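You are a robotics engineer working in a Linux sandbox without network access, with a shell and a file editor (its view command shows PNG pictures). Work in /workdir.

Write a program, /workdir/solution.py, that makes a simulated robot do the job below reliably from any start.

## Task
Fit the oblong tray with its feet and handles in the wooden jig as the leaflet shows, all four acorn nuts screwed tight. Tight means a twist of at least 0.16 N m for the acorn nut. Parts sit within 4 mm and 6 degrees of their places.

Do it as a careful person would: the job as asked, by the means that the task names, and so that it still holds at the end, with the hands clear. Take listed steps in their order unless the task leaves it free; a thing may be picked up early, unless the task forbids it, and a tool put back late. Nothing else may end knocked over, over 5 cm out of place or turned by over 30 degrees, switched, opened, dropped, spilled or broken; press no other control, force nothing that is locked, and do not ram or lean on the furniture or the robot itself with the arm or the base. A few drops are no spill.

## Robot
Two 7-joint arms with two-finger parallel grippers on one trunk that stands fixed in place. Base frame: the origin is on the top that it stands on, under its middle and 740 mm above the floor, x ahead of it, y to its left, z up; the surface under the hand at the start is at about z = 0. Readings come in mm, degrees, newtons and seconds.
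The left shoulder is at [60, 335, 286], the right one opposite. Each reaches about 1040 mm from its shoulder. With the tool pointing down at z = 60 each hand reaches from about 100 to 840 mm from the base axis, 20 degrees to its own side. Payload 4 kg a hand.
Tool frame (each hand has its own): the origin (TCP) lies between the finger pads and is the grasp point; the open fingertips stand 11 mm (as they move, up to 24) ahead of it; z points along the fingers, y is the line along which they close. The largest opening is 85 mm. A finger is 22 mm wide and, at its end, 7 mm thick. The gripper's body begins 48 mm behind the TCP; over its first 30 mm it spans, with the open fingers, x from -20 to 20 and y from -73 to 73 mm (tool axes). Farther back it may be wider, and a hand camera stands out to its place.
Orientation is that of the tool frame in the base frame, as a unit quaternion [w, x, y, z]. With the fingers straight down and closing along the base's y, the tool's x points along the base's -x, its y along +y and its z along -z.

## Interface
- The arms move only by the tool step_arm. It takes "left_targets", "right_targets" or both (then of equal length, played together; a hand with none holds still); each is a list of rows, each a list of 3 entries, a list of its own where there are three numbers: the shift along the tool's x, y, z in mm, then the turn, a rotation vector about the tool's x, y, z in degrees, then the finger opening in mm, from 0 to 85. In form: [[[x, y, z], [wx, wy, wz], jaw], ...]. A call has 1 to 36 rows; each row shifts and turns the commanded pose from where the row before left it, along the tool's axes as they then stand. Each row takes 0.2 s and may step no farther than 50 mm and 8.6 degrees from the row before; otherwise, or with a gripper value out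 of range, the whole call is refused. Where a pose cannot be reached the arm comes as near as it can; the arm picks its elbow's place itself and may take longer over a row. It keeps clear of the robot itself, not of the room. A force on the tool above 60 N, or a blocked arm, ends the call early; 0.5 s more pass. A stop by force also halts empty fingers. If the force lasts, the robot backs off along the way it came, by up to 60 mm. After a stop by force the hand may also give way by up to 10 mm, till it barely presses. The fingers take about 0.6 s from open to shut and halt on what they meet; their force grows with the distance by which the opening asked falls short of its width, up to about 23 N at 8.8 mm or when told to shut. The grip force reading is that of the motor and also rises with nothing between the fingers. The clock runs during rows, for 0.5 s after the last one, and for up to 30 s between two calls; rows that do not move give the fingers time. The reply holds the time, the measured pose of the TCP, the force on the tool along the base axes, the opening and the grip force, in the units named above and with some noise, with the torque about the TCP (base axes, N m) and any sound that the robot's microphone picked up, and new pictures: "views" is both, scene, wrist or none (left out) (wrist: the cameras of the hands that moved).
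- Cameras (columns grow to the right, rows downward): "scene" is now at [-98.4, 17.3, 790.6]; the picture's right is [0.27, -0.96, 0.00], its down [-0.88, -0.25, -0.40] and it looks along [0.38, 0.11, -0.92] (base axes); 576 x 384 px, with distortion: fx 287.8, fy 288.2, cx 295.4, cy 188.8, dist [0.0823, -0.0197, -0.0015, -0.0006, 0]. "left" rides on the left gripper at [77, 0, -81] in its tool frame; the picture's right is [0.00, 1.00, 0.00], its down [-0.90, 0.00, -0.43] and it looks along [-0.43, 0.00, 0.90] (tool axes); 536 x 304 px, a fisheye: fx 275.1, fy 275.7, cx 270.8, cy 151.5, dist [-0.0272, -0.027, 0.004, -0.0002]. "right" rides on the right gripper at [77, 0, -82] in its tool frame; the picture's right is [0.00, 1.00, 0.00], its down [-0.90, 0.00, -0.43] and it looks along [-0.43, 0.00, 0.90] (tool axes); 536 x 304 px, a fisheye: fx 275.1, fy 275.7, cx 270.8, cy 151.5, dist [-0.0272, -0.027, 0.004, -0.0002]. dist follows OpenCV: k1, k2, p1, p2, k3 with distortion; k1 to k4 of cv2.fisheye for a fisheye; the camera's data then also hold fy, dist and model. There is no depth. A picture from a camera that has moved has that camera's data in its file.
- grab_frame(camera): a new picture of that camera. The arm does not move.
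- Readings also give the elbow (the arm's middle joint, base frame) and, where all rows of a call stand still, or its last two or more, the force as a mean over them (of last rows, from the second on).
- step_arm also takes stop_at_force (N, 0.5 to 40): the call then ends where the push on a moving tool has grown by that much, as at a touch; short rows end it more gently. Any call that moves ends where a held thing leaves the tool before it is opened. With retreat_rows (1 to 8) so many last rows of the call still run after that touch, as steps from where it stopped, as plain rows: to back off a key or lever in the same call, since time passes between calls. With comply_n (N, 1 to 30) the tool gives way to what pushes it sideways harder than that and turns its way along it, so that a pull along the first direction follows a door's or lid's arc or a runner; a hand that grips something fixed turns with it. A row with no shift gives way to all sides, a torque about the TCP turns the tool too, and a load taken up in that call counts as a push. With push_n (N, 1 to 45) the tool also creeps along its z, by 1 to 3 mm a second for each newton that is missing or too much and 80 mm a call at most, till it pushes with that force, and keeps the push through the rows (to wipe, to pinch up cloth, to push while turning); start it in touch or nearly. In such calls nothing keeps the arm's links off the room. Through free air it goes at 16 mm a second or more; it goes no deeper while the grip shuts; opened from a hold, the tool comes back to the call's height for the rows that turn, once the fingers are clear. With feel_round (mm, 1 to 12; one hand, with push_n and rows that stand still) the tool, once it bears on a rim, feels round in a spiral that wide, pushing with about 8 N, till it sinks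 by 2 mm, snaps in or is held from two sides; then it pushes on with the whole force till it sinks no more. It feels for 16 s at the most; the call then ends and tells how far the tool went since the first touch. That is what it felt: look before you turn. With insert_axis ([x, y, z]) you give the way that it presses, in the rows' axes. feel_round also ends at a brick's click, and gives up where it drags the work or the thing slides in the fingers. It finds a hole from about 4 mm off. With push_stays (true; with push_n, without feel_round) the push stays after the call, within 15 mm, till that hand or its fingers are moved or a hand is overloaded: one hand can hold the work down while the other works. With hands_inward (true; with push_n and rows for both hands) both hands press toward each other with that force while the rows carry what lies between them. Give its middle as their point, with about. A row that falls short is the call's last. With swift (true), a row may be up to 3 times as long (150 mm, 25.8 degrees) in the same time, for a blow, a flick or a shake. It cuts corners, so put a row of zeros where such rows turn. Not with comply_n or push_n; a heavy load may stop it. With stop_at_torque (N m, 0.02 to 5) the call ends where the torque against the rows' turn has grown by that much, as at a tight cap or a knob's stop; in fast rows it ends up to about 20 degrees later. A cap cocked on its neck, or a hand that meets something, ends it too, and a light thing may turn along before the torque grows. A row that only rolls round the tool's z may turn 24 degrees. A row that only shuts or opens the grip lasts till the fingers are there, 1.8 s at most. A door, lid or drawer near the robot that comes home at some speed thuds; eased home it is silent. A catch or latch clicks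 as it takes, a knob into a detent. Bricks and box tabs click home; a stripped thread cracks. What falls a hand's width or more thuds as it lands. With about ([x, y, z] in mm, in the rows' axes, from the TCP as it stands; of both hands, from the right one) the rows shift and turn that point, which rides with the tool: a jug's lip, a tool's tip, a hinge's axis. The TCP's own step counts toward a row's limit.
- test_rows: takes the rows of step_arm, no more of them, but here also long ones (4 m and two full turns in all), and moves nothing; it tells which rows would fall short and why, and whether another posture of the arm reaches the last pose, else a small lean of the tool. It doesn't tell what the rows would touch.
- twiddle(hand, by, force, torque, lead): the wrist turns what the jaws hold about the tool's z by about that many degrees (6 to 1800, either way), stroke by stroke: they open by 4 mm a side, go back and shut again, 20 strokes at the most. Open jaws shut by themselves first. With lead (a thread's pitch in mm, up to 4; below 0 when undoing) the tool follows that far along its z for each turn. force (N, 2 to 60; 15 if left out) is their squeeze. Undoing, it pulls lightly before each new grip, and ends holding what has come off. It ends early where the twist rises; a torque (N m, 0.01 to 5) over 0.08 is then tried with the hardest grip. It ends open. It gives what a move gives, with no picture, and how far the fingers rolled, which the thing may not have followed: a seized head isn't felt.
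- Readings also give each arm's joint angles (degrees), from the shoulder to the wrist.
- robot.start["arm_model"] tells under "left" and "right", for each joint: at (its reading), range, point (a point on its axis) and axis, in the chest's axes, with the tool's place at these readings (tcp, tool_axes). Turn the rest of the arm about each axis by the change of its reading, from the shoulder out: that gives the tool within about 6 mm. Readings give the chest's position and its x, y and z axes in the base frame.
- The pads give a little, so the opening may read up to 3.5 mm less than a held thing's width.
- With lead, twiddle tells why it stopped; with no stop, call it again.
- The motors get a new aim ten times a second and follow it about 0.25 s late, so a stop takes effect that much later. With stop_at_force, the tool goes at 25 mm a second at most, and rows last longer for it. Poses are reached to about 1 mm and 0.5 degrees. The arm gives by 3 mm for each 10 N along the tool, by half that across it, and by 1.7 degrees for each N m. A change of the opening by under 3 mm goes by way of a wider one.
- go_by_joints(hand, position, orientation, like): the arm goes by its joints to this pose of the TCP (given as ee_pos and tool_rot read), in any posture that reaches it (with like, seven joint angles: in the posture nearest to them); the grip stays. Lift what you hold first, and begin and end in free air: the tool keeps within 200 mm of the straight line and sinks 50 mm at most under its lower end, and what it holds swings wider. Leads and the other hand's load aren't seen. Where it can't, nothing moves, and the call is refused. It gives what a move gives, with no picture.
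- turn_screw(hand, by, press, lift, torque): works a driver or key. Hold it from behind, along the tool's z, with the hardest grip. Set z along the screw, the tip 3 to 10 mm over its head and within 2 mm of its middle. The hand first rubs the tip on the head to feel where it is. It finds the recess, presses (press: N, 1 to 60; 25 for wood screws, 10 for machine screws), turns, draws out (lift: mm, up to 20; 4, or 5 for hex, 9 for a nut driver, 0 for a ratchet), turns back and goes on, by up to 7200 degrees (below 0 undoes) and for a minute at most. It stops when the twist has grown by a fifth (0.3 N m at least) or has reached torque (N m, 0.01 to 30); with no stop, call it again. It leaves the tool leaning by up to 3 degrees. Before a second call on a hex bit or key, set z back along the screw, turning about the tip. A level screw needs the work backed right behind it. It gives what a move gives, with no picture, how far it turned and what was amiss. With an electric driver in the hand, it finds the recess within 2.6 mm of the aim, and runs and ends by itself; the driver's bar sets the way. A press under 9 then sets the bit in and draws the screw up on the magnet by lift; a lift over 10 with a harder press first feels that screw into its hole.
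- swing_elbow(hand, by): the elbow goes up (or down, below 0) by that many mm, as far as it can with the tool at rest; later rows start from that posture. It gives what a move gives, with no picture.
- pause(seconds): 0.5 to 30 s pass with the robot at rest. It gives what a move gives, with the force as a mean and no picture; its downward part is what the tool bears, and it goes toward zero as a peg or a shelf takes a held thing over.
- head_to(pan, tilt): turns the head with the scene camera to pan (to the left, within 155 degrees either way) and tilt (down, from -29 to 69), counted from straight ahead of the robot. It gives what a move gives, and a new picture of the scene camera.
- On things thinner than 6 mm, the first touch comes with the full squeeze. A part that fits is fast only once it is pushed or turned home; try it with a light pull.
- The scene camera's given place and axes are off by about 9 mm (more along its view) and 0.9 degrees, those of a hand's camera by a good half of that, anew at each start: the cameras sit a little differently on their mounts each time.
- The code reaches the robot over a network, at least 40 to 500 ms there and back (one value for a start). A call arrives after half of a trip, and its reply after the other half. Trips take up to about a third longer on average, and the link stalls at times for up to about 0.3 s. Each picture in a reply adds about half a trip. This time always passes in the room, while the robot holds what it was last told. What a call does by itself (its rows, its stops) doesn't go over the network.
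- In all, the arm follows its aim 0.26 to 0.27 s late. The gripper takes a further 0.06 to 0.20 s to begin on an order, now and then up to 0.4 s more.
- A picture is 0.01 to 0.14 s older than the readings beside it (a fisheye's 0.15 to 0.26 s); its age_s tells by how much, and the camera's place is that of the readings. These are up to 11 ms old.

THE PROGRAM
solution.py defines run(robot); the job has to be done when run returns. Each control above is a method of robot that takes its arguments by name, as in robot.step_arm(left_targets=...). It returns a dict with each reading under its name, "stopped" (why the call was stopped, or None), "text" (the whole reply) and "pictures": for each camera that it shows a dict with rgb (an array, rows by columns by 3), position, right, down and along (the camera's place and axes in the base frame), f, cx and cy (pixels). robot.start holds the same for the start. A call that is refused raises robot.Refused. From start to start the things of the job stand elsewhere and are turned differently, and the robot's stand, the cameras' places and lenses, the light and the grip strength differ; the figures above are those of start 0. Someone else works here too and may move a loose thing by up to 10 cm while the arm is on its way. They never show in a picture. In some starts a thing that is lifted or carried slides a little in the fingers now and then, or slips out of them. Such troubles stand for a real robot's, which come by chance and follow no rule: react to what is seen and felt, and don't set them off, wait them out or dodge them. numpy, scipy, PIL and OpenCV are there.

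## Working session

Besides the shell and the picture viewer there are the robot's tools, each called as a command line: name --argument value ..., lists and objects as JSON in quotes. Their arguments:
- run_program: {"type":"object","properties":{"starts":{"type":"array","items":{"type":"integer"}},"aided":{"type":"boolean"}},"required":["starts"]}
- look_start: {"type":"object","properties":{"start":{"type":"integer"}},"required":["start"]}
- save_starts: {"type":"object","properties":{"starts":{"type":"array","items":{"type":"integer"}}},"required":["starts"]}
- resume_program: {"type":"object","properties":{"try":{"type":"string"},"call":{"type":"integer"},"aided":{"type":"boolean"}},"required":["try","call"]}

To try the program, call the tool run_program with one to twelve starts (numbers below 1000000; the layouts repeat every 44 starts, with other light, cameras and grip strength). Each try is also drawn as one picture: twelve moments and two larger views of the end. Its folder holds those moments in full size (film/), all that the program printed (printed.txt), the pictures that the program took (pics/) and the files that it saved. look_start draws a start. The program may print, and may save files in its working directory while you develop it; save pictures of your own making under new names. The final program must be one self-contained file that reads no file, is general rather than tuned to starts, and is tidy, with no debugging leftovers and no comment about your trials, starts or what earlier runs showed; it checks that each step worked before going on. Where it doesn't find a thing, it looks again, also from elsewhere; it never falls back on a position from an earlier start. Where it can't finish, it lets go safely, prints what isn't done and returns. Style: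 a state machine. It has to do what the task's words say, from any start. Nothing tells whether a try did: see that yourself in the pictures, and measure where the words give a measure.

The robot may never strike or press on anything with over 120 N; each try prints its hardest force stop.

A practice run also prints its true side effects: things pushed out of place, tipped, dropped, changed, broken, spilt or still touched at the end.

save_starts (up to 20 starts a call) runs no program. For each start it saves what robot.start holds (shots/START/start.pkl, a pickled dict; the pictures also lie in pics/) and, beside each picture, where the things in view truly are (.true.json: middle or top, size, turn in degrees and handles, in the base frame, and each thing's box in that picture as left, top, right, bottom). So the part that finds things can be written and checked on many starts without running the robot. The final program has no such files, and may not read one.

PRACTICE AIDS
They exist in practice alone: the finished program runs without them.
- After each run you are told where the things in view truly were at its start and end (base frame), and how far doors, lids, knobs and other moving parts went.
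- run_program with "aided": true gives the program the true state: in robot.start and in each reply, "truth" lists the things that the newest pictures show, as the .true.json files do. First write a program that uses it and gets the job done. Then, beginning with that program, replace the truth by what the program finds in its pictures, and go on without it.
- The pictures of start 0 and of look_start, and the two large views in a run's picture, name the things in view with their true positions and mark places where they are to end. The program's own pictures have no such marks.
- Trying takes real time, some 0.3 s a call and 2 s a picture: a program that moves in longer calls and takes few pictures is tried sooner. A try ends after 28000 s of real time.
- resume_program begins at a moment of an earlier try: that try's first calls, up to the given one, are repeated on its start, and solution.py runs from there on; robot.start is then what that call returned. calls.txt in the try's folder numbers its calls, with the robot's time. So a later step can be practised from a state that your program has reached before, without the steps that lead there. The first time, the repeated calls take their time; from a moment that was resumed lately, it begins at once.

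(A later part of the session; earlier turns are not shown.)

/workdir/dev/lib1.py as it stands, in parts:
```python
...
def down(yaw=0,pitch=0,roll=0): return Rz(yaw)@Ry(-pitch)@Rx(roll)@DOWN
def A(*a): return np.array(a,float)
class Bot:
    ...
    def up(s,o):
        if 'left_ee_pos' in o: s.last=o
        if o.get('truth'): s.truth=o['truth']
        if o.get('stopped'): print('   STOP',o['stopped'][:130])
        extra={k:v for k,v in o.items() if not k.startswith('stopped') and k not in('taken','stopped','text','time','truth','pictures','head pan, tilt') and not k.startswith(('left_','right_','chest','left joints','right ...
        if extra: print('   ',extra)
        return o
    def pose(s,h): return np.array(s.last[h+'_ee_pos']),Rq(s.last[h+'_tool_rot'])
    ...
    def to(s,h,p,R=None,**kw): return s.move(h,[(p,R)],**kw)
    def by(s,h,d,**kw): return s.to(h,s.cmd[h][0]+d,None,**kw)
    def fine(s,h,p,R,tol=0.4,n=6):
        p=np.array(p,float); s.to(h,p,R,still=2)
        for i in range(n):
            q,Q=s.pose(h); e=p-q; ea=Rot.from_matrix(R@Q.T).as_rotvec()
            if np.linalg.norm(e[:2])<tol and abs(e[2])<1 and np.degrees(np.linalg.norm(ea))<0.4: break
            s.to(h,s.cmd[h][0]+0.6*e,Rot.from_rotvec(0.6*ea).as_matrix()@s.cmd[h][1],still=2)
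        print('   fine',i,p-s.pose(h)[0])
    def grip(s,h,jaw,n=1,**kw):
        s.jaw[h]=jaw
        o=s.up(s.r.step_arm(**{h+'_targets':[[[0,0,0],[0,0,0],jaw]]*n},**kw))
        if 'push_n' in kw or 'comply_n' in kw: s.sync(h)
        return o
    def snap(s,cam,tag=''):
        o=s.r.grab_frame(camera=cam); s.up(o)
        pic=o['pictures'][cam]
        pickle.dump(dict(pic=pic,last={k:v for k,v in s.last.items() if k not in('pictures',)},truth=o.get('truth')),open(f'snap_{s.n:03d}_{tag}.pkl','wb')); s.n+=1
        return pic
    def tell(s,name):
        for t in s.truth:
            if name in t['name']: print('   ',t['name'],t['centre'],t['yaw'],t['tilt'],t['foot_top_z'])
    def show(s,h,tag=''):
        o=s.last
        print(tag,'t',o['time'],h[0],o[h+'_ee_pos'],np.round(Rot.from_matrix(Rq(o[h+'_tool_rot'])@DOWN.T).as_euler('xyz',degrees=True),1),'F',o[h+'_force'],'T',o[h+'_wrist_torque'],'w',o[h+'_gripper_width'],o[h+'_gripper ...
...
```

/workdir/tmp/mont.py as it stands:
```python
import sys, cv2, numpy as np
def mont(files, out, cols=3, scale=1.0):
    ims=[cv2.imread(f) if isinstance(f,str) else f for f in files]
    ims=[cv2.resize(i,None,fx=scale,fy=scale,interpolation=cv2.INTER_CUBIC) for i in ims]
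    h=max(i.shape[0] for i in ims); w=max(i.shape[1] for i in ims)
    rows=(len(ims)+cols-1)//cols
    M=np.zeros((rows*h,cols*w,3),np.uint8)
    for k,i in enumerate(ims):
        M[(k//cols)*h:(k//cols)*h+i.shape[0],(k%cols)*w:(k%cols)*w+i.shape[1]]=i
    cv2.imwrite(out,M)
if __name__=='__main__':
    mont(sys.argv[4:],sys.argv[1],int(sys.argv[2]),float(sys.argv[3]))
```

```bash
cd /workdir; cat runs/011_start0/printed.txt | tail -40; tail -12 runs/011_start0/calls.txt | cut -c1-250; ls runs/003_start0/pics | head -30; cat shots/0/pics/000_scene.true.json | head -c 2500
```

```text
lift t 233.1 l [364.7, 293.0, 88.4] [14.7 -0.2 25.1] F [0.2, 0.0, -3.8] T [-0.28, -0.12, 0.04] w 2.3 18.1
      tray [324.0, 378.0, 50.0] 25.0 14 [14.0, 86.0]
level t 235.0 l [364.6, 292.5, 88.1] [38.   0.  25.2] F [0.4, 0.5, -3.8] T [-0.34, -0.2, 0.01] w 3.2 18.9
      tray [320.0, 385.0, 87.0] 25.0 8 [62.0, 113.0]
wait t 255.7 l [364.6, 292.5, 88.1] [37.9  0.1 25.1] F [0.0, -0.1, -3.5] T [-0.37, -0.19, -0.02] w 3.2 19.4
      tray [320.0, 385.0, 87.0] 25.0 7 [62.0, 112.0]
wait t 276.3 l [364.6, 292.5, 88.1] [37.9  0.1 25.1] F [-0.5, 0.1, -4.6] T [-0.38, -0.14, 0.01] w 3.2 19.4
      tray [320.0, 385.0, 87.0] 25.0 7 [62.0, 111.0]
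   fine 1 [-0.27  0.22 -1.12]
at 40 [ 1.3  -0.22  0.51] t 287.8 l [367.8, 288.5, 25.9] [40.4 -0.  25.1] F [-0.4, -0.8, 1.8] T [-0.02, -0.06, 0.04] w 13.0 0.0
      tray [323.0, 382.0, 12.0] 25.0 0 [0.0, 24.0]
grip t 289.0 l [367.8, 288.5, 25.6] [39.3  0.1 25.1] F [0.1, -1.8, 0.2] T [-0.35, -0.11, 0.05] w 5.2 21.9
lift t 291.5 l [366.6, 287.9, 85.6] [40.2 -0.  25. ] F [0.3, 0.1, -3.7] T [-0.33, -0.15, 0.02] w 5.2 22.1
      tray [322.0, 382.0, 76.0] 25.0 3 [59.0, 93.0]
level t 293.0 l [367.1, 288.0, 85.6] [38.2  0.2 24.9] F [-0.2, 0.2, -3.7] T [-0.34, -0.16, 0.01] w 5.2 21.7
      tray [323.0, 382.0, 73.0] 25.0 1 [59.0, 86.0]
wait t 313.7 l [367.1, 288.0, 85.6] [38.2  0.2 24.9] F [0.8, -1.0, -3.8] T [-0.35, -0.14, 0.0] w 5.2 21.5
      tray [323.0, 382.0, 73.0] 25.0 1 [59.0, 87.0]
wait t 334.4 l [367.1, 288.0, 85.6] [38.2  0.2 24.9] F [-0.1, -0.2, -3.8] T [-0.36, -0.14, -0.01] w 5.2 21.7
      tray [323.0, 382.0, 73.0] 25.0 1 [59.0, 87.0]
   fine 1 [ 0.13  0.23 -0.71]
at 28 [ 0.56 -1.69  0.81] t 344.4 l [365.3, 291.8, 27.5] [28.   0.1 25. ] F [-0.4, 0.8, 0.0] T [0.0, 0.01, -0.05] w 13.1 0.1
      tray [323.0, 383.0, 12.0] 25.0 0 [0.0, 24.0]
grip t 345.6 l [365.4, 291.7, 27.3] [27.9  0.1 25. ] F [1.1, 1.2, 1.1] T [-0.11, 0.04, 0.03] w 2.5 18.1
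lift t 348.3 l [365.5, 292.7, 87.4] [28.   0.2 24.9] F [-0.4, -0.3, -3.4] T [-0.29, -0.19, -0.01] w 3.2 19.3
      tray [323.0, 384.0, 68.0] 25.0 3 [51.0, 85.0]
level t 350.0 l [366.2, 292.2, 88.0] [37.8 -0.3 25.2] F [0.0, -0.3, -4.2] T [-0.36, -0.12, 0.0] w 3.5 20.3
      tray [323.0, 386.0, 84.0] 25.0 6 [61.0, 107.0]
wait t 370.7 l [366.3, 292.2, 88.0] [37.8 -0.3 25.2] F [-0.5, -0.1, -3.2] T [-0.36, -0.17, 0.0] w 3.5 19.5
      tray [323.0, 386.0, 84.0] 25.0 6 [61.0, 107.0]
wait t 391.4 l [366.3, 292.2, 88.0] [37.8 -0.3 25.2] F [-0.4, -1.5, -3.4] T [-0.33, -0.16, -0.03] w 3.5 19.9
      tray [323.0, 386.0, 83.0] 25.0 6 [61.0, 106.0]
over t 397.9 l [277.4, 48.6, 93.3] [ 37.8   0.2 -89.9] F [0.9, -0.3, -3.8] T [-0.01, 0.4, 0.02] w 3.7 19.5
      tray [381.0, 48.0, 87.0] -90.0 5 [67.0, 108.0]
 t 405.1 r [399.0, 50.7, 200.8] [   0.2   -0.1 -179.7] F [-0.3, -0.1, -0.9] T [0.01, 0.0, 0.0] w 39.7 0.0
      tray [381.0, 48.0, 87.0] -90.0 5 [67.0, 107.0]
 t 410.5 r [378.3, 85.4, 228.5] [  0.1  -0.1 -89.8] F [0.0, -0.1, 0.3] T [0.0, -0.03, -0.01] w 39.6 0.1
      tray [380.0, 48.0, 87.0] -90.0 5 [67.0, 107.0]
 t 414.7 r [392.7, 65.3, 202.3] [   0.    -0.3 -134.5] F [0.0, 0.1, 0.1] T [0.02, 0.01, -0.03] w 39.3 0.1
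      tray [381.0, 48.0, 87.0] -90.0 5 [67.0, 107.0]
127 392.2 s step_arm
128 397.9 s step_arm
129 402.0 s step_arm
130 405.1 s step_arm
131 405.2 s grab_frame
132 408.4 s step_arm
133 410.5 s step_arm
134 410.7 s grab_frame
135 412.6 s step_arm
136 414.7 s step_arm
137 414.9 s grab_frame
138 415.1 s grab_frame
000_left.json
000_left.png
000_right.json
000_right.png
000_scene.json
000_scene.png
002_left.json
002_left.png
004_left.json
004_left.png
007_left.json
007_left.png
009_left.json
009_left.png
011_left.json
011_left.png
014_left.json
014_left.png
016_left.json
016_left.png
020_left.json
020_left.png
022_left.json
022_left.png
025_left.json
025_left.png
027_left.json
027_left.png
031_right.json
031_right.png
{"time_s": 0.0, "things": [{"name": "tray foot", "centre": [242.0, 104.0, 24.0], "size": [23.0, 23.0, 47.0], "yaw": -92.0, "tilt": 0, "foot_top_z": [0.0, 47.0], "box": [292, 178, 302, 190]}, {"name": "tray foot", "centre": [261.0, 17.0, 24.0], "size": [23.0, 23.0, 47.0], "yaw": 95.0, "tilt": 0, "foot_top_z": [0.0, 47.0], "box": [323, 180, 333, 192]}, {"name": "tray foot", "centre": [348.0, -113.0, 24.0], "size": [23.0, 23.0, 47.0], "yaw": -56.0, "tilt": 0, "foot_top_z": [0.0, 47.0], "box": [371, 165, 383, 177]}, {"name": "tray foot", "centre": [526.0, -305.0, 24.0], "size": [23.0, 23.0, 47.0], "yaw": 172.0, "tilt": 0, "foot_top_z": [0.0, 47.0], "box": [443, 129, 456, 142]}, {"name": "oblong tray", "centre": [326.0, 377.0, 12.0], "size": [300.0, 200.0, 24.0], "yaw": 25.0, "tilt": 0, "foot_top_z": [0.0, 24.0], "box": [184, 96, 253, 183]}, {"name": "tray handle", "centre": [105.0, -205.0, 25.0], "size": [20.0, 124.0, 50.0], "yaw": -114.0, "tilt": 0, "foot_top_z": [0.0, 51.0], "box": [382, 242, 411, 281]}, {"name": "tray handle", "centre": [208.0, -333.0, 25.0], "size":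 [20.0, 124.0, 50.0], "yaw": 89.0, "tilt": 0, "foot_top_z": [0.0, 51.0], "box": [443, 215, 461, 260]}, {"name": "acorn nut", "centre": [520.0, -188.0, 15.0], "size": [24.0, 24.0, 29.0], "yaw": -7.0, "tilt": 0, "foot_top_z": [0.0, 29.0], "box": [405, 126, 415, 135]}, {"name": "acorn nut", "centre": [257.0, -146.0, 15.0], "size": [24.0, 24.0, 29.0], "yaw": 94.0, "tilt": 0, "foot_top_z": [0.0, 29.0], "box": [378, 197, 388, 206]}, {"name": "acorn nut", "centre": [532.0, -20.0, 15.0], "size": [24.0, 24.0, 29.0], "yaw": -94.0, "tilt": 0, "foot_top_z": [0.0, 29.0], "box": [354, 111, 362, 120]}, {"name": "acorn nut", "centre": [516.0, -109.0, 15.0], "size": [24.0, 24.0, 29.0], "yaw": -133.0, "tilt": 0, "foot_top_z": [0.0, 29.0], "box": [380, 121, 389, 130]}, {"name": "leaflet", "centre": [717.0, 136.0, 133.0], "size": [420.0, 193.0, 265.0], "yaw": -88.0, "tilt": 0, "foot_top_z": [0.0, 265.0], "box": [259, -10, 414, 98]}]}
```

View /workdir/start0/pics/000_scene.png

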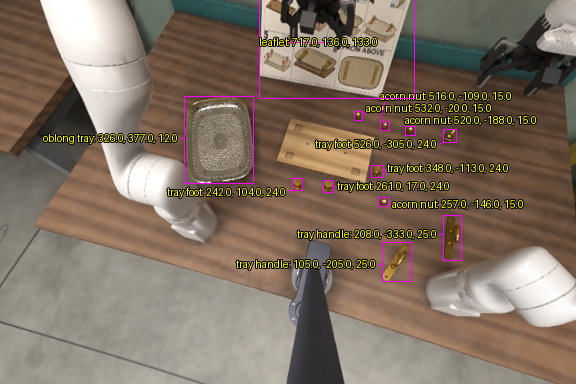

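```bash
cd /workdir; cat > dev/e10.py <<'EOF'
def run(robot):
    b=Bot(robot); h='left'; b.jaw[h]=0
    def tt():
        b.snap('right','t')
        t=[t for t in b.truth if 'oblong' in t['name']][0]; print('      tray',t['centre'],t['yaw'],t['tilt'],t['foot_top_z']); return t
    p,R=b.pose(h)
    b.fine(h,p+A(0,0,3),down(-90.1,0,33)); b.show(h); t=tt()
    p,R=b.pose(h)
    R=down(-90.1,0,33)
    p=p+A(379.1-t['centre'][0],50-t['centre'][1],62-t['foot_top_z'][0])
    b.fine(h,p,R); b.show(h); t=tt()
    b.by(h,[0,0,-8],step=0.7,stop_at_force=2); b.show(h,'down'); tt(); b.tell('foot')
    b.by(h,[0,0,-14],step=0.7,stop_at_force=2); b.show(h,'down'); tt(); b.tell('foot')
    b.snap('left','own')
EOF
cat dev/lib1.py dev/e10.py > solution.py
```

```text
(no output)
```

resume_program --try "011_start0" --call 138 --aided true

```text
start 0: the program ran to its end; ended at 434 s after 15 calls; force stops 0; side effects: ft tray is still touched; picture: runs/012_start0/film.png
truly, at the start (base frame, mm): tray foot middle [242.0, 104.0, 24.0], turned -92.0 degrees; tray foot middle [261.0, 17.0, 24.0], turned 95.0 degrees; tray foot middle [348.0, -113.0, 24.0], turned -56.0 degrees; tray foot middle [526.0, -305.0, 24.0], turned 172.0 degrees; oblong tray middle [326.0, 377.0, 12.0], turned 25.0 degrees; tray handle middle [105.0, -205.0, 25.0], turned -114.0 degrees; tray handle middle [208.0, -333.0, 25.0], turned 89.0 degrees; acorn nut middle [520.0, -188.0, 15.0], turned -7.0 degrees; acorn nut middle [257.0, -146.0, 15.0], turned 94.0 degrees; acorn nut middle [532.0, -20.0, 15.0], turned -94.0 degrees; acorn nut middle [516.0, -109.0, 15.0], turned -133.0 degrees; leaflet middle [717.0, 136.0, 133.0], turned -88.0 degrees
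truly, at the end (base frame, mm): tray foot middle [432.0, 152.0, 35.0], turned -90.0 degrees; tray foot middle [328.0, 152.0, 35.0], turned 90.0 degrees; tray foot middle [432.0, -52.0, 35.0], turned -90.0 degrees; tray foot middle [328.0, -52.0, 35.0], turned -180.0 degrees; oblong tray middle [379.0, 50.0, 56.0], turned -90.0 degrees; tray handle middle [105.0, -205.0, 25.0], turned -114.0 degrees; tray handle middle [208.0, -333.0, 25.0], turned 89.0 degrees; acorn nut middle [520.0, -188.0, 15.0], turned -7.0 degrees; acorn nut middle [257.0, -146.0, 15.0], turned 94.0 degrees; acorn nut middle [532.0, -20.0, 15.0], turned -94.0 degrees; acorn nut middle [516.0, -109.0, 15.0], turned -133.0 degrees; leaflet middle [717.0, 136.0, 133.0], turned -88.0 degrees
   fine 0 [-0.1  0.2 -0.3]
 t 416.5 l [277.4, 48.5, 96.3] [ 33.2  -0.1 -90.1] F [0.1, 0.0, -3.7] T [0.05, 0.4, 0.03] w 3.7 20.1
      tray [380.0, 48.0, 82.0] -90.0 0 [69.0, 94.0]
   fine 5 [-0.4  0.  -0.3]
 t 425.8 l [276.9, 50.5, 89.6] [ 33.    0.  -90.2] F [0.4, 1.3, -3.2] T [0.0, 0.41, -0.01] w 3.7 19.9
      tray [379.0, 50.0, 74.0] -90.0 0 [62.0, 87.0]
down t 429.1 l [276.8, 50.3, 81.2] [ 33.   -0.2 -90. ] F [0.5, -0.5, -3.1] T [0.0, 0.39, -0.01] w 3.7 20.0
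      tray [379.0, 50.0, 66.0] -90.0 0 [53.0, 79.0]
    tray foot [432.0, 152.0, 35.0] -90.0 0 [11.0, 58.0]
    tray foot [328.0, 152.0, 35.0] 90.0 0 [11.0, 58.0]
    tray foot [432.0, -52.0, 35.0] -90.0 0 [11.0, 58.0]
    tray foot [328.0, -52.0, 35.0] -180.0 0 [11.0, 58.0]
   STOP stopped in row 18 (left hand): the force on the tool changed by as much as was asked; the commanded pose now lies on the row's lin
down t 433.7 l [276.4, 50.6, 69.3] [ 33.    0.  -90.2] F [0.0, 1.0, -3.7] T [-0.01, 0.36, 0.04] w 3.4 19.5
      tray [379.0, 50.0, 56.0] -90.0 1 [42.0, 70.0]
    tray foot [432.0, 152.0, 35.0] -90.0 0 [11.0, 58.0]
    tray foot [328.0, 152.0, 35.0] 90.0 0 [11.0, 58.0]
    tray foot [432.0, -52.0, 35.0] -90.0 0 [11.0, 58.0]
    tray foot [328.0, -52.0, 35.0] -180.0 0 [11.0, 58.0]
```

```bash
cd /workdir; cat > dev/e11.py <<'EOF'
def run(robot):
    b=Bot(robot); h='left'; b.jaw[h]=0
    def tt(cam='right'):
        b.snap(cam,'t')
        t=[t for t in b.truth if 'oblong' in t['name']][0]; print('      tray',t['centre'],t['yaw'],t['tilt'],t['foot_top_z']); return t
    b.grip(h,14); b.show(h,'open'); tt()
    p,R=b.pose(h); b.to(h,p-35*R[:,2],R,step=5,stop_at_force=4); b.show(h,'back'); tt()
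    b.by(h,[-20,0,100]); b.to('right',[450,-520,330],down(-60)); b.show('right')
    b.to(h,[330,0,220],down(-45)); b.to(h,[208,-333,150],down(0),jaw=45); b.show(h); print(b.last['left_joint angles'],b.last['left_elbow'])
    b.fine(h,[208,-333,90],down(-1)); b.snap(h,'pre'); b.tell('handle')
    b.fine(h,[208,-333,44],down(-1)); b.snap(h,'at'); b.grip(h,0); b.show(h,'grip'); b.tell('handle')
    b.by(h,[0,0,100],step=20,still=3); b.show(h,'lift'); b.snap(h,'held'); b.tell('handle')
    b.to(h,[380,-52,140],down(0)); b.fine(h,[379.1+.5,-52,44+62],down(0)); b.show(h); b.snap(h,'over'); b.tell('handle')
    b.by(h,[0,0,-22],step=0.7,stop_at_force=3); b.show(h,'down'); b.snap(h,'down'); b.tell('handle'); b.tell('foot')
EOF
cat dev/lib1.py dev/e11.py > solution.py; tail -3 runs/012_start0/calls.txt
```

```text
151 433.7 s step_arm
152 433.9 s grab_frame
153 434.1 s grab_frame
```

resume_program --try "012_start0" --call 153 --aided true

```text
start 0: the program ran to its end; ended at 484 s after 38 calls; force stops 0; side effects: none; picture: runs/013_start0/film.png
truly, at the start (base frame, mm): tray foot middle [242.0, 104.0, 24.0], turned -92.0 degrees; tray foot middle [261.0, 17.0, 24.0], turned 95.0 degrees; tray foot middle [348.0, -113.0, 24.0], turned -56.0 degrees; tray foot middle [526.0, -305.0, 24.0], turned 172.0 degrees; oblong tray middle [326.0, 377.0, 12.0], turned 25.0 degrees; tray handle middle [105.0, -205.0, 25.0], turned -114.0 degrees; tray handle middle [208.0, -333.0, 25.0], turned 89.0 degrees; acorn nut middle [520.0, -188.0, 15.0], turned -7.0 degrees; acorn nut middle [257.0, -146.0, 15.0], turned 94.0 degrees; acorn nut middle [532.0, -20.0, 15.0], turned -94.0 degrees; acorn nut middle [516.0, -109.0, 15.0], turned -133.0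 degrees; leaflet middle [717.0, 136.0, 133.0], turned -88.0 degrees
truly, at the end (base frame, mm): tray foot middle [432.0, 152.0, 35.0], turned -90.0 degrees; tray foot middle [328.0, 152.0, 35.0], turned 90.0 degrees; tray foot middle [328.0, -52.0, 35.0], turned -180.0 degrees; oblong tray middle [380.0, 50.0, 55.0], turned -90.0 degrees; tray handle middle [105.0, -205.0, 25.0], turned -114.0 degrees; tray handle middle [208.0, -333.0, 25.0], turned 89.0 degrees; acorn nut middle [520.0, -188.0, 15.0], turned -7.0 degrees; acorn nut middle [257.0, -146.0, 15.0], turned 94.0 degrees; acorn nut middle [532.0, -20.0, 15.0], turned -94.0 degrees; acorn nut middle [516.0, -109.0, 15.0], turned -133.0 degrees; leaflet middle [717.0, 136.0, 133.0], turned -88.0 degrees
 ]
    tray handle [105.0, -205.0, 25.0] -114.0 0 [0.0, 51.0]
    tray handle [208.0, -333.0, 25.0] 89.0 0 [0.0, 51.0]
    {'left hand out of reach, approached as far as the arm can': 'row 1 (row 1: the arm would meet the other arm; short by 39.0 mm and 1.0 degrees)'}
    {'left hand out of reach, approached as far as the arm can': 'row 1 (row 1: the arm would meet the other arm; short by 33.0 mm and 1.0 degrees)'}
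    {'left hand out of reach, approached as far as the arm can': "row 2 (row 2: the arm would meet the robot's body; short by 15.0 mm and 0.0 degrees)"}
    {'left hand out of reach, approached as far as the arm can': "row 1 (row 1: the arm would meet the robot's body; short by 36.0 mm and 1.0 degrees)"}
    {'left hand out of reach, approached as far as the arm can': "row 1 (row 1: the arm would meet the robot's body; short by 37.0 mm and 1.0 degrees)"}
    {'left hand out of reach, approached as far as the arm can': "row 1 (row 1: the arm would meet the robot's body; short by 35.0 mm and 1.0 degrees)"}
    {'left hand out of reach, approached as far as the arm can': "row 1 (row 1: the arm would meet the robot's body; short by 34.0 mm and 1.0 degrees)"}
   fine 5 [ -5.1 -12.8 -57.9]
grip t 463.9 l [213.1, -320.2, 101.8] [-0.2  0.1 -2.3] F [-0.3, -0.1, -0.3] T [0.02, 0.01, 0.01] w 0.0 18.5
    tray handle [105.0, -205.0, 25.0] -114.0 0 [0.0, 51.0]
    tray handle [208.0, -333.0, 25.0] 89.0 0 [0.0, 51.0]
    {'left hand out of reach, approached as far as the arm can': 'row 1 (row 1: the arm would meet the other arm; short by 16.0 mm and 0.0 degrees)'}
lift t 464.8 l [213.5, -320.3, 105.3] [-0.2  0.1 -2.3] F [0.5, -0.8, 0.5] T [0.02, 0.04, 0.02] w 0.0 18.6
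    tray handle [105.0, -205.0, 25.0] -114.0 0 [0.0, 51.0]
    tray handle [208.0, -333.0, 25.0] 89.0 0 [0.0, 51.0]
   fine 5 [-0.3  0.4  0.1]
 t 476.4 l [379.9, -52.4, 105.9] [ 0.1 -0.3 -0.2] F [-0.3, 0.6, -0.4] T [0.04, 0.02, 0.0] w 0.0 18.5
    tray handle [105.0, -205.0, 25.0] -114.0 0 [0.0, 51.0]
    tray handle [208.0, -333.0, 25.0] 89.0 0 [0.0, 51.0]
down t 483.7 l [379.8, -52.5, 84.4] [ 0.1 -0.3 -0.2] F [0.2, 0.3, -0.9] T [-0.07, 0.03, -0.01] w 0.0 19.0
    tray handle [105.0, -205.0, 25.0] -114.0 0 [0.0, 51.0]
    tray handle [208.0, -333.0, 25.0] 89.0 0 [0.0, 51.0]
    tray foot [432.0, 152.0, 35.0] -90.0 0 [11.0, 58.0]
    tray foot [328.0, 152.0, 35.0] 90.0 0 [11.0, 58.0]
    tray foot [432.0, -52.0, 35.0] -90.0 0 [11.0, 58.0]
    tray foot [328.0, -52.0, 35.0] -180.0 0 [11.0, 58.0]
```

```bash
cd /workdir; head -12 runs/013_start0/printed.txt | cut -c1-220; sed -n 150,170p runs/013_start0/calls.txt; cat > dev/e12.py <<'EOF'
def run(robot):
    b=Bot(robot); h='right'
    b.by('left',[-20,0,100]); b.to('left',[350,400,300],down(-20))
    b.to(h,[400,-200,250],down(-30)); b.to(h,[330,-333,150],down(0),jaw=45); b.show(h); print(b.last['right_joint angles'],b.last['right_elbow'])
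    R=down(-1,-22); p=A(208,-333,44)
    b.fine(h,p-50*R[:,2],R); b.snap(h,'pre'); b.tell('handle'); print(b.last['right_joint angles'],b.last['right_elbow'])
    b.fine(h,p,R); b.snap(h,'at'); b.grip(h,0); b.show(h,'grip'); b.tell('handle'); print(b.last['right_joint angles'],b.last['right_elbow'])
    b.by(h,[40,0,100],step=20,still=3); b.show(h,'lift'); b.snap(h,'held'); b.tell('handle')
    R=down(0,-22)
    b.to(h,[380,-52,140],R); b.fine(h,[379.1+.5,-52,44+62],R); b.show(h); b.snap(h,'over'); b.tell('handle')
    b.by(h,[0,0,-22],step=0.7,stop_at_force=3); b.show(h,'down'); b.snap(h,'down'); b.tell('handle'); b.tell('foot')
EOF
cat dev/lib1.py dev/e12.py > solution.py
```

```text
open t 435.3 l [277.5, 50.6, 70.1] [ 33.    0.  -90.2] F [0.1, -0.7, -0.4] T [0.01, -0.02, 0.01] w 14.4 0.1
      tray [380.0, 50.0, 55.0] -90.0 0 [43.0, 67.0]
back t 437.9 l [257.5, 50.3, 99.3] [ 33.   -0.2 -90. ] F [0.0, 0.4, -0.9] T [-0.01, -0.02, -0.01] w 14.4 0.0
      tray [380.0, 50.0, 55.0] -90.0 0 [43.0, 67.0]
 t 444.1 r [450.4, -520.2, 329.0] [  0.    0.2 -60.3] F [0.0, 0.5, 0.8] T [0.0, -0.01, 0.02] w 39.9 0.0
    {'left hand out of reach, approached as far as the arm can': 'row 10 (row 10: the arm would meet the other arm; short by 29.0 mm and 3.0 degrees)'}
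 t 448.9 l [218.9, -307.6, 156.8] [-0.1  0.1 -3.2] F [0.2, -0.1, 0.4] T [-0.02, 0.02, 0.01] w 44.7 0.1
[69.4, 57.2, -19.9, 44.2, 16.7, 80.5, 100.0] [187.3, -1.1, 513.9]
    {'left hand out of reach, approached as far as the arm can': 'row 1 (row 1: the arm would meet the other arm; short by 33.0 mm and 1.0 degrees)'}
    {'left hand out of reach, approached as far as the arm can': 'row 1 (row 1: the arm would meet the other arm; short by 20.0 mm and 1.0 degrees)'}
    {'left hand out of reach, approached as far as the arm can': 'row 1 (row 1: the arm would meet the other arm; short by 20.0 mm and 1.0 degrees)'}
    {'left hand out of reach, approached as far as the arm can': 'row 1 (row 1: the arm would meet the other arm; short by 20.0 mm and 1.0 degrees)'}
150 429.3 s grab_frame
151 433.7 s step_arm
152 433.9 s grab_frame
153 434.1 s grab_frame
154 435.3 s step_arm
155 435.5 s grab_frame
156 437.9 s step_arm
157 438.0 s grab_frame
158 439.4 s step_arm
159 444.1 s step_arm
160 446.2 s step_arm
161 448.9 s step_arm
162 449.8 s step_arm
163 450.7 s step_arm
164 451.6 s step_arm
165 452.4 s step_arm
166 453.3 s step_arm
167 454.2 s step_arm
168 455.1 s step_arm
169 455.3 s grab_frame
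170 456.3 s step_arm
```

resume_program --try "013_start0" --call 157 --aided true

```text
start 0: the program ran to its end; ended at 485 s after 30 calls; force stops 0; side effects: ft handle1 is still touched; picture: runs/014_start0/film.png
truly, at the start (base frame, mm): tray foot middle [242.0, 104.0, 24.0], turned -92.0 degrees; tray foot middle [261.0, 17.0, 24.0], turned 95.0 degrees; tray foot middle [348.0, -113.0, 24.0], turned -56.0 degrees; tray foot middle [526.0, -305.0, 24.0], turned 172.0 degrees; oblong tray middle [326.0, 377.0, 12.0], turned 25.0 degrees; tray handle middle [105.0, -205.0, 25.0], turned -114.0 degrees; tray handle middle [208.0, -333.0, 25.0], turned 89.0 degrees; acorn nut middle [520.0, -188.0, 15.0], turned -7.0 degrees; acorn nut middle [257.0, -146.0, 15.0], turned 94.0 degrees; acorn nut middle [532.0, -20.0, 15.0], turned -94.0 degrees; acorn nut middle [516.0, -109.0, 15.0], turned -133.0 degrees; leaflet middle [717.0, 136.0, 133.0], turned -88.0 degrees
truly, at the end (base frame, mm): tray foot middle [432.0, 152.0, 35.0], turned -90.0 degrees; tray foot middle [328.0, 152.0, 35.0], turned 90.0 degrees; tray foot middle [432.0, -52.0, 35.0], turned -90.0 degrees; tray foot middle [328.0, -52.0, 35.0], turned -180.0 degrees; oblong tray middle [380.0, 50.0, 55.0], turned -90.0 degrees; tray handle middle [105.0, -205.0, 25.0], turned -114.0 degrees; tray handle middle [381.0, -52.0, 71.0], turned 90.0 degrees; acorn nut middle [520.0, -188.0, 15.0], turned -7.0 degrees; acorn nut middle [257.0, -146.0, 15.0], turned 94.0 degrees; leaflet middle [717.0, 136.0, 133.0], turned -88.0 degrees
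 t 448.8 r [329.7, -332.0, 149.8] [0.2 0.2 0.1] F [0.8, 0.1, -0.3] T [0.01, -0.01, 0.0] w 44.9 0.1
[-59.3, 32.9, -81.2, 129.1, 41.5, 53.5, 132.0] [164.7, -527.0, 641.2]
   fine 2 [ 0.03 -0.03  0.46]
    tray handle [105.0, -205.0, 25.0] -114.0 0 [0.0, 51.0]
    tray handle [208.0, -333.0, 25.0] 89.0 0 [0.0, 51.0]
[-47.1, 45.2, -67.8, 133.6, 39.5, 58.2, 127.4] [253.8, -552.1, 587.8]
   fine 5 [-0.1  0.6 -0.1]
grip t 464.6 r [208.1, -333.7, 44.1] [ 0.1 22.  -0.9] F [0.1, -0.3, -0.1] T [0.0, 0.01, -0.04] w 12.4 22.3
    tray handle [105.0, -205.0, 25.0] -114.0 0 [0.0, 51.0]
    tray handle [208.0, -333.0, 25.0] 89.0 1 [0.0, 51.0]
[-41.6, 49.8, -58.8, 139.1, 49.7, 48.8, 119.1] [293.3, -546.5, 562.1]
lift t 467.1 r [246.7, -333.6, 142.3] [ 0.1 22.  -0.9] F [-0.1, -0.9, -1.0] T [0.03, 0.02, 0.0] w 12.4 22.7
    tray handle [105.0, -205.0, 25.0] -114.0 0 [0.0, 51.0]
    tray handle [246.0, -333.0, 123.0] 89.0 1 [98.0, 149.0]
   fine 5 [ 0.3 -0.7  0.6]
 t 478.9 r [379.3, -51.3, 105.4] [-0.1 22.  -0.1] F [0.6, -0.4, -0.7] T [0.02, 0.0, 0.0] w 12.4 22.8
    tray handle [105.0, -205.0, 25.0] -114.0 0 [0.0, 51.0]
    tray handle [379.0, -51.0, 87.0] 90.0 1 [61.0, 112.0]
   STOP stopped in row 27 (right hand): the force on the tool changed by as much as was asked; the commanded pose now lies on the row's li
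down t 485.1 r [381.0, -52.4, 90.1] [-0.1 22.  -0. ] F [-0.7, 0.1, 0.4] T [0.0, -0.03, -0.06] w 12.4 23.2
    tray handle [105.0, -205.0, 25.0] -114.0 0 [0.0, 51.0]
    tray handle [381.0, -52.0, 71.0] 90.0 1 [46.0, 97.0]
    tray foot [432.0, 152.0, 35.0] -90.0 0 [11.0, 58.0]
    tray foot [328.0, 152.0, 35.0] 90.0 0 [11.0, 58.0]
    tray foot [432.0, -52.0, 35.0] -90.0 0 [11.0, 58.0]
    tray foot [328.0, -52.0, 35.0] -180.0 0 [11.0, 58.0]
```

```bash
cd /workdir; ls runs/014_start0 runs/014_start0/pics; python tmp/mont.py tmp/m.png 2 1.5 $(ls runs/014_start0/pics/*right.png | tail -5); tail -3 runs/014_start0/calls.txt
```

```text
runs/014_start0:
calls.txt
film
film.png
pics
printed.txt
snap_000_pre.pkl
snap_001_at.pkl
snap_002_held.pkl
snap_003_over.pkl
snap_004_down.pkl
solution.py

runs/014_start0/pics:
196_right.json
196_right.png
204_right.json
204_right.png
213_right.json
213_right.png
216_right.json
216_right.png
225_right.json
225_right.png
228_right.json
228_right.png
185 479.1 s grab_frame
186 485.1 s step_arm
187 485.3 s grab_frame
```

View /workdir/tmp/m.png

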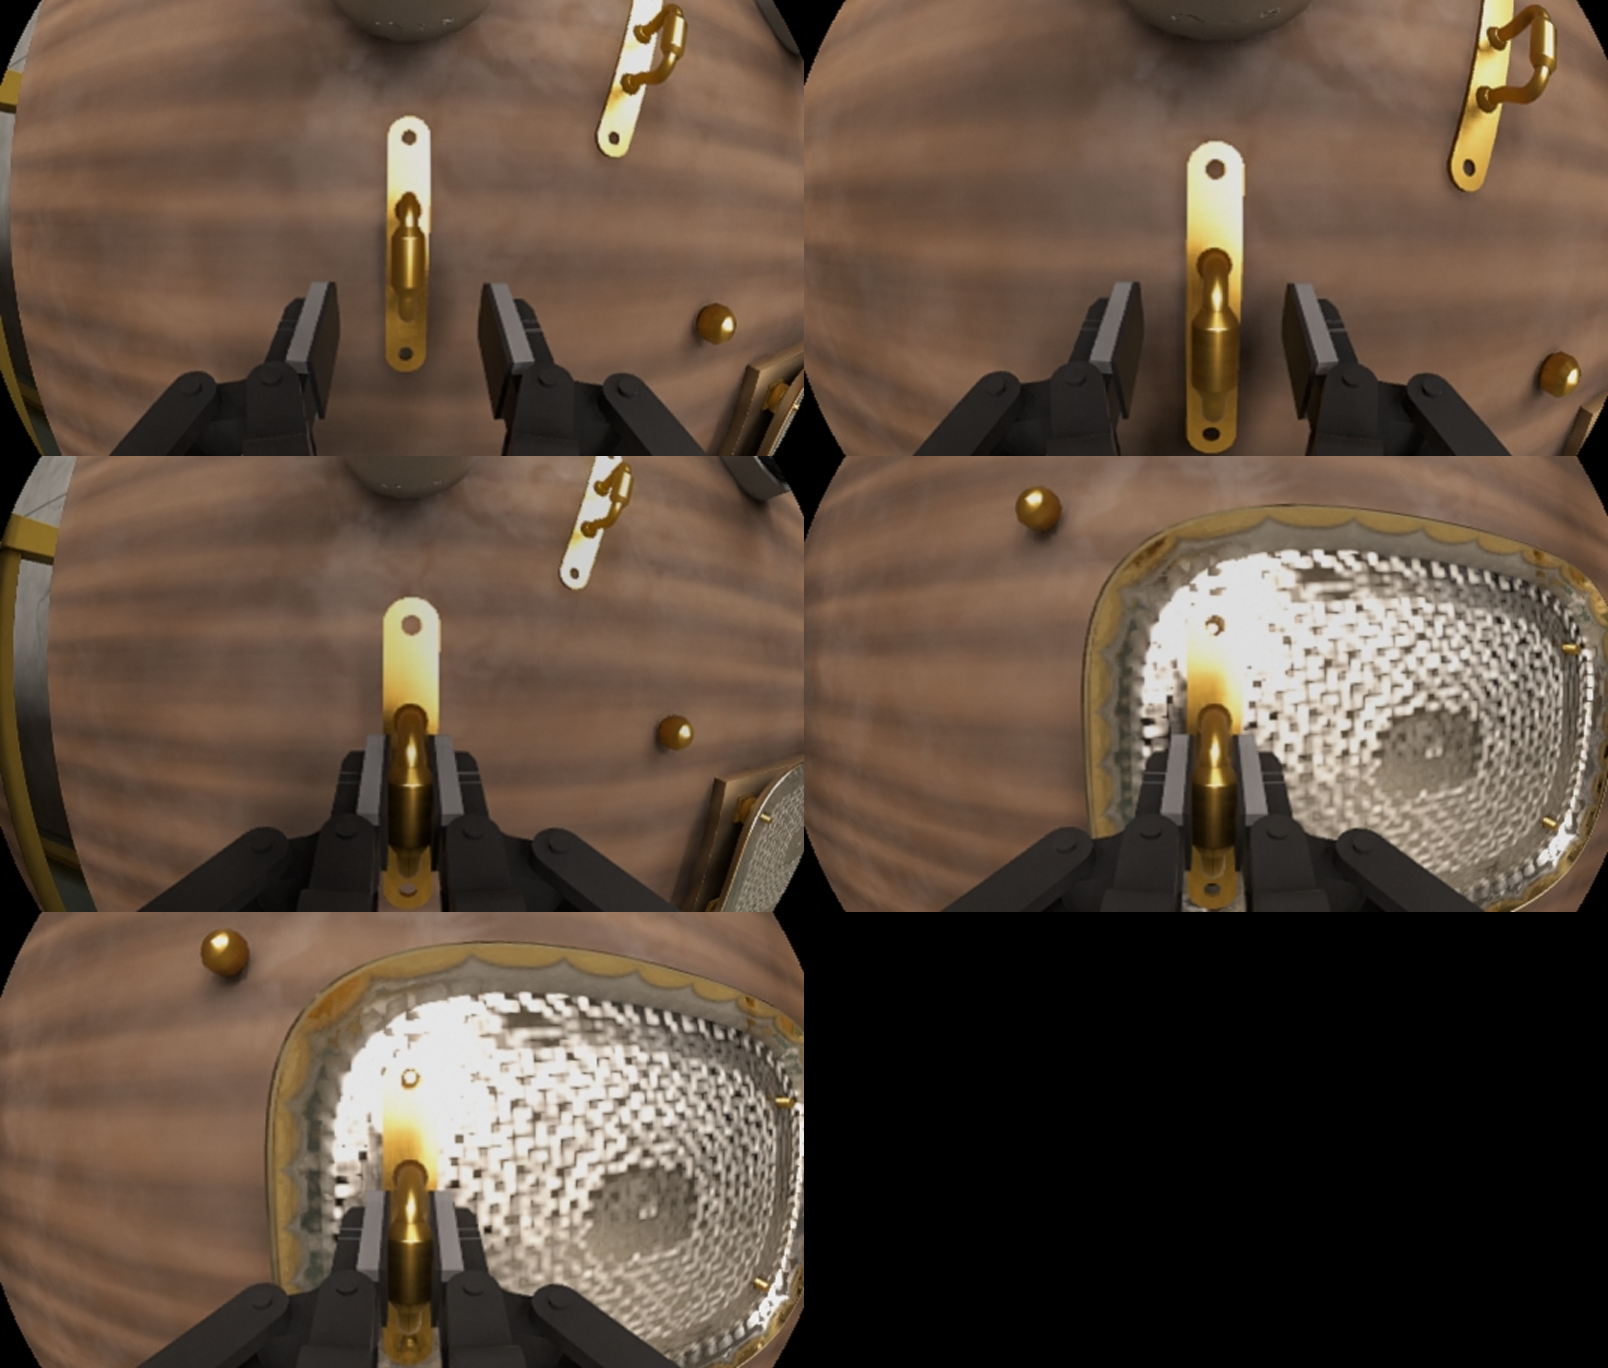

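```bash
cd /workdir; cat > dev/e13.py <<'EOF'
def run(robot):
    b=Bot(robot); h='right'
    b.grip(h,25); b.show(h); b.by(h,[0,0,70],step=10); b.snap(h,'released'); b.tell('handle')
    R=down(0)
    b.to(h,[520,-188,150],R,jaw=45); b.fine(h,[520,-188,70],R); b.snap(h,'nutpre')
    b.fine(h,[520,-188,27.5],R); b.grip(h,0); b.show(h,'grip'); b.snap(h,'nutgrip')
    b.by(h,[0,0,110],step=20,still=3); b.show(h,'lift'); b.snap(h,'nutheld'); b.tell('nut')
    b.to(h,[431.5,-52,140],R); b.fine(h,[431.5,-52,27.5+62],R); b.snap(h,'nutover'); b.tell('nut')
    b.by(h,[0,0,-14],step=0.7,stop_at_force=3); b.show(h,'down'); b.snap(h,'down'); b.tell('nut'); b.tell('foot')
EOF
cat dev/lib1.py dev/e13.py > solution.py
```

```text
(no output)
```

resume_program --try "014_start0" --call 187 --aided true

```text
start 0: the program ran to its end; ended at 524 s after 31 calls; force stops 0; side effects: ft nut0 is still touched; picture: runs/015_start0/film.png
truly, at the start (base frame, mm): tray foot middle [242.0, 104.0, 24.0], turned -92.0 degrees; tray foot middle [261.0, 17.0, 24.0], turned 95.0 degrees; tray foot middle [348.0, -113.0, 24.0], turned -56.0 degrees; tray foot middle [526.0, -305.0, 24.0], turned 172.0 degrees; oblong tray middle [326.0, 377.0, 12.0], turned 25.0 degrees; tray handle middle [105.0, -205.0, 25.0], turned -114.0 degrees; tray handle middle [208.0, -333.0, 25.0], turned 89.0 degrees; acorn nut middle [520.0, -188.0, 15.0], turned -7.0 degrees; acorn nut middle [257.0, -146.0, 15.0], turned 94.0 degrees; acorn nut middle [532.0, -20.0, 15.0], turned -94.0 degrees; acorn nut middle [516.0, -109.0, 15.0], turned -133.0 degrees; leaflet middle [717.0, 136.0, 133.0], turned -88.0 degrees
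truly, at the end (base frame, mm): tray foot middle [432.0, 152.0, 35.0], turned -90.0 degrees; tray foot middle [328.0, 152.0, 35.0], turned 90.0 degrees; tray foot middle [432.0, -52.0, 35.0], turned -90.0 degrees; tray foot middle [328.0, -52.0, 35.0], turned -180.0 degrees; oblong tray middle [379.0, 50.0, 55.0], turned -90.0 degrees; tray handle middle [105.0, -205.0, 25.0], turned -114.0 degrees; tray handle middle [380.0, -52.0, 71.0], turned 90.0 degrees; acorn nut middle [432.0, -52.0, 71.0], turned -8.0 degrees; acorn nut middle [257.0, -146.0, 15.0], turned 94.0 degrees; acorn nut middle [516.0, -109.0, 15.0], turned -133.0 degrees; leaflet middle [717.0, 136.0, 133.0], turned -88.0 degrees
 t 486.5 r [381.7, -51.8, 90.2] [-0.1 22.  -0.1] F [0.4, 0.7, 0.1] T [-0.01, -0.02, 0.01] w 25.6 0.0
    tray handle [105.0, -205.0, 25.0] -114.0 0 [0.0, 51.0]
    tray handle [381.0, -52.0, 71.0] 90.0 0 [46.0, 97.0]
   fine 5 [-0.6  0.5 -0.8]
   fine 5 [0.1 0.4 1.3]
grip t 510.7 r [519.9, -188.4, 26.3] [ 0.2  0.  -0.2] F [1.0, 0.3, -0.5] T [0.01, -0.02, -0.02] w 23.5 22.9
lift t 513.5 r [518.0, -190.2, 135.4] [ 0.1  0.3 -0.1] F [-0.9, -0.8, -0.3] T [-0.03, -0.02, 0.02] w 23.5 22.5
    acorn nut [518.0, -190.0, 124.0] -8.0 1 [109.0, 139.0]
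    acorn nut [257.0, -146.0, 15.0] 94.0 0 [0.0, 29.0]
    acorn nut [532.0, -20.0, 15.0] -94.0 0 [0.0, 29.0]
    acorn nut [516.0, -109.0, 15.0] -133.0 0 [0.0, 29.0]
   fine 3 [ 0.   0.4 -0.7]
    acorn nut [431.0, -52.0, 78.0] -8.0 1 [64.0, 93.0]
    acorn nut [257.0, -146.0, 15.0] 94.0 0 [0.0, 29.0]
    acorn nut [532.0, -20.0, 15.0] -94.0 0 [0.0, 29.0]
    acorn nut [516.0, -109.0, 15.0] -133.0 0 [0.0, 29.0]
   STOP stopped in row 12 (right hand): the force on the tool changed by as much as was asked; the commanded pose now lies on the row's li
down t 524.1 r [431.6, -51.7, 82.3] [ 0.1  0.2 -0.2] F [1.1, 0.0, -1.0] T [0.09, -0.01, 0.0] w 23.5 23.5
    acorn nut [432.0, -52.0, 71.0] -8.0 1 [56.0, 85.0]
    acorn nut [257.0, -146.0, 15.0] 94.0 0 [0.0, 29.0]
    acorn nut [532.0, -20.0, 15.0] -94.0 0 [0.0, 29.0]
    acorn nut [516.0, -109.0, 15.0] -133.0 0 [0.0, 29.0]
    tray foot [432.0, 152.0, 35.0] -90.0 0 [11.0, 58.0]
    tray foot [328.0, 152.0, 35.0] 90.0 0 [11.0, 58.0]
    tray foot [432.0, -52.0, 35.0] -90.0 0 [11.0, 59.0]
    tray foot [328.0, -52.0, 35.0] -180.0 0 [11.0, 58.0]
```

```bash
cd /workdir; python tmp/mont.py tmp/m.png 2 1.5 $(ls runs/015_start0/pics/*right.png | tail -6); tail -3 runs/015_start0/calls.txt
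cat > dev/e14.py <<'EOF'
def run(robot):
    b=Bot(robot); h='right'; b.jaw[h]=0
    def nut():
        b.snap(h,'n')
        for t in b.truth:
            if ('nut' in t['name'] or 'foot' in t['name']) and np.hypot(t['centre'][0]-432,t['centre'][1]+52)<30: print('   ',t['name'],t['centre'],t['yaw'],t['tilt'],t['foot_top_z'])
    for by in (90,180,360,360,720):
        o=b.up(robot.twiddle(hand=h,by=by,lead=0.8,torque=0.2)); b.show(h,f'tw {by}'); print(o['text'][-400:]); nut()
EOF
cat dev/lib1.py dev/e14.py > solution.py
```

```text
216 521.0 s grab_frame
217 524.1 s step_arm
218 524.3 s grab_frame
```

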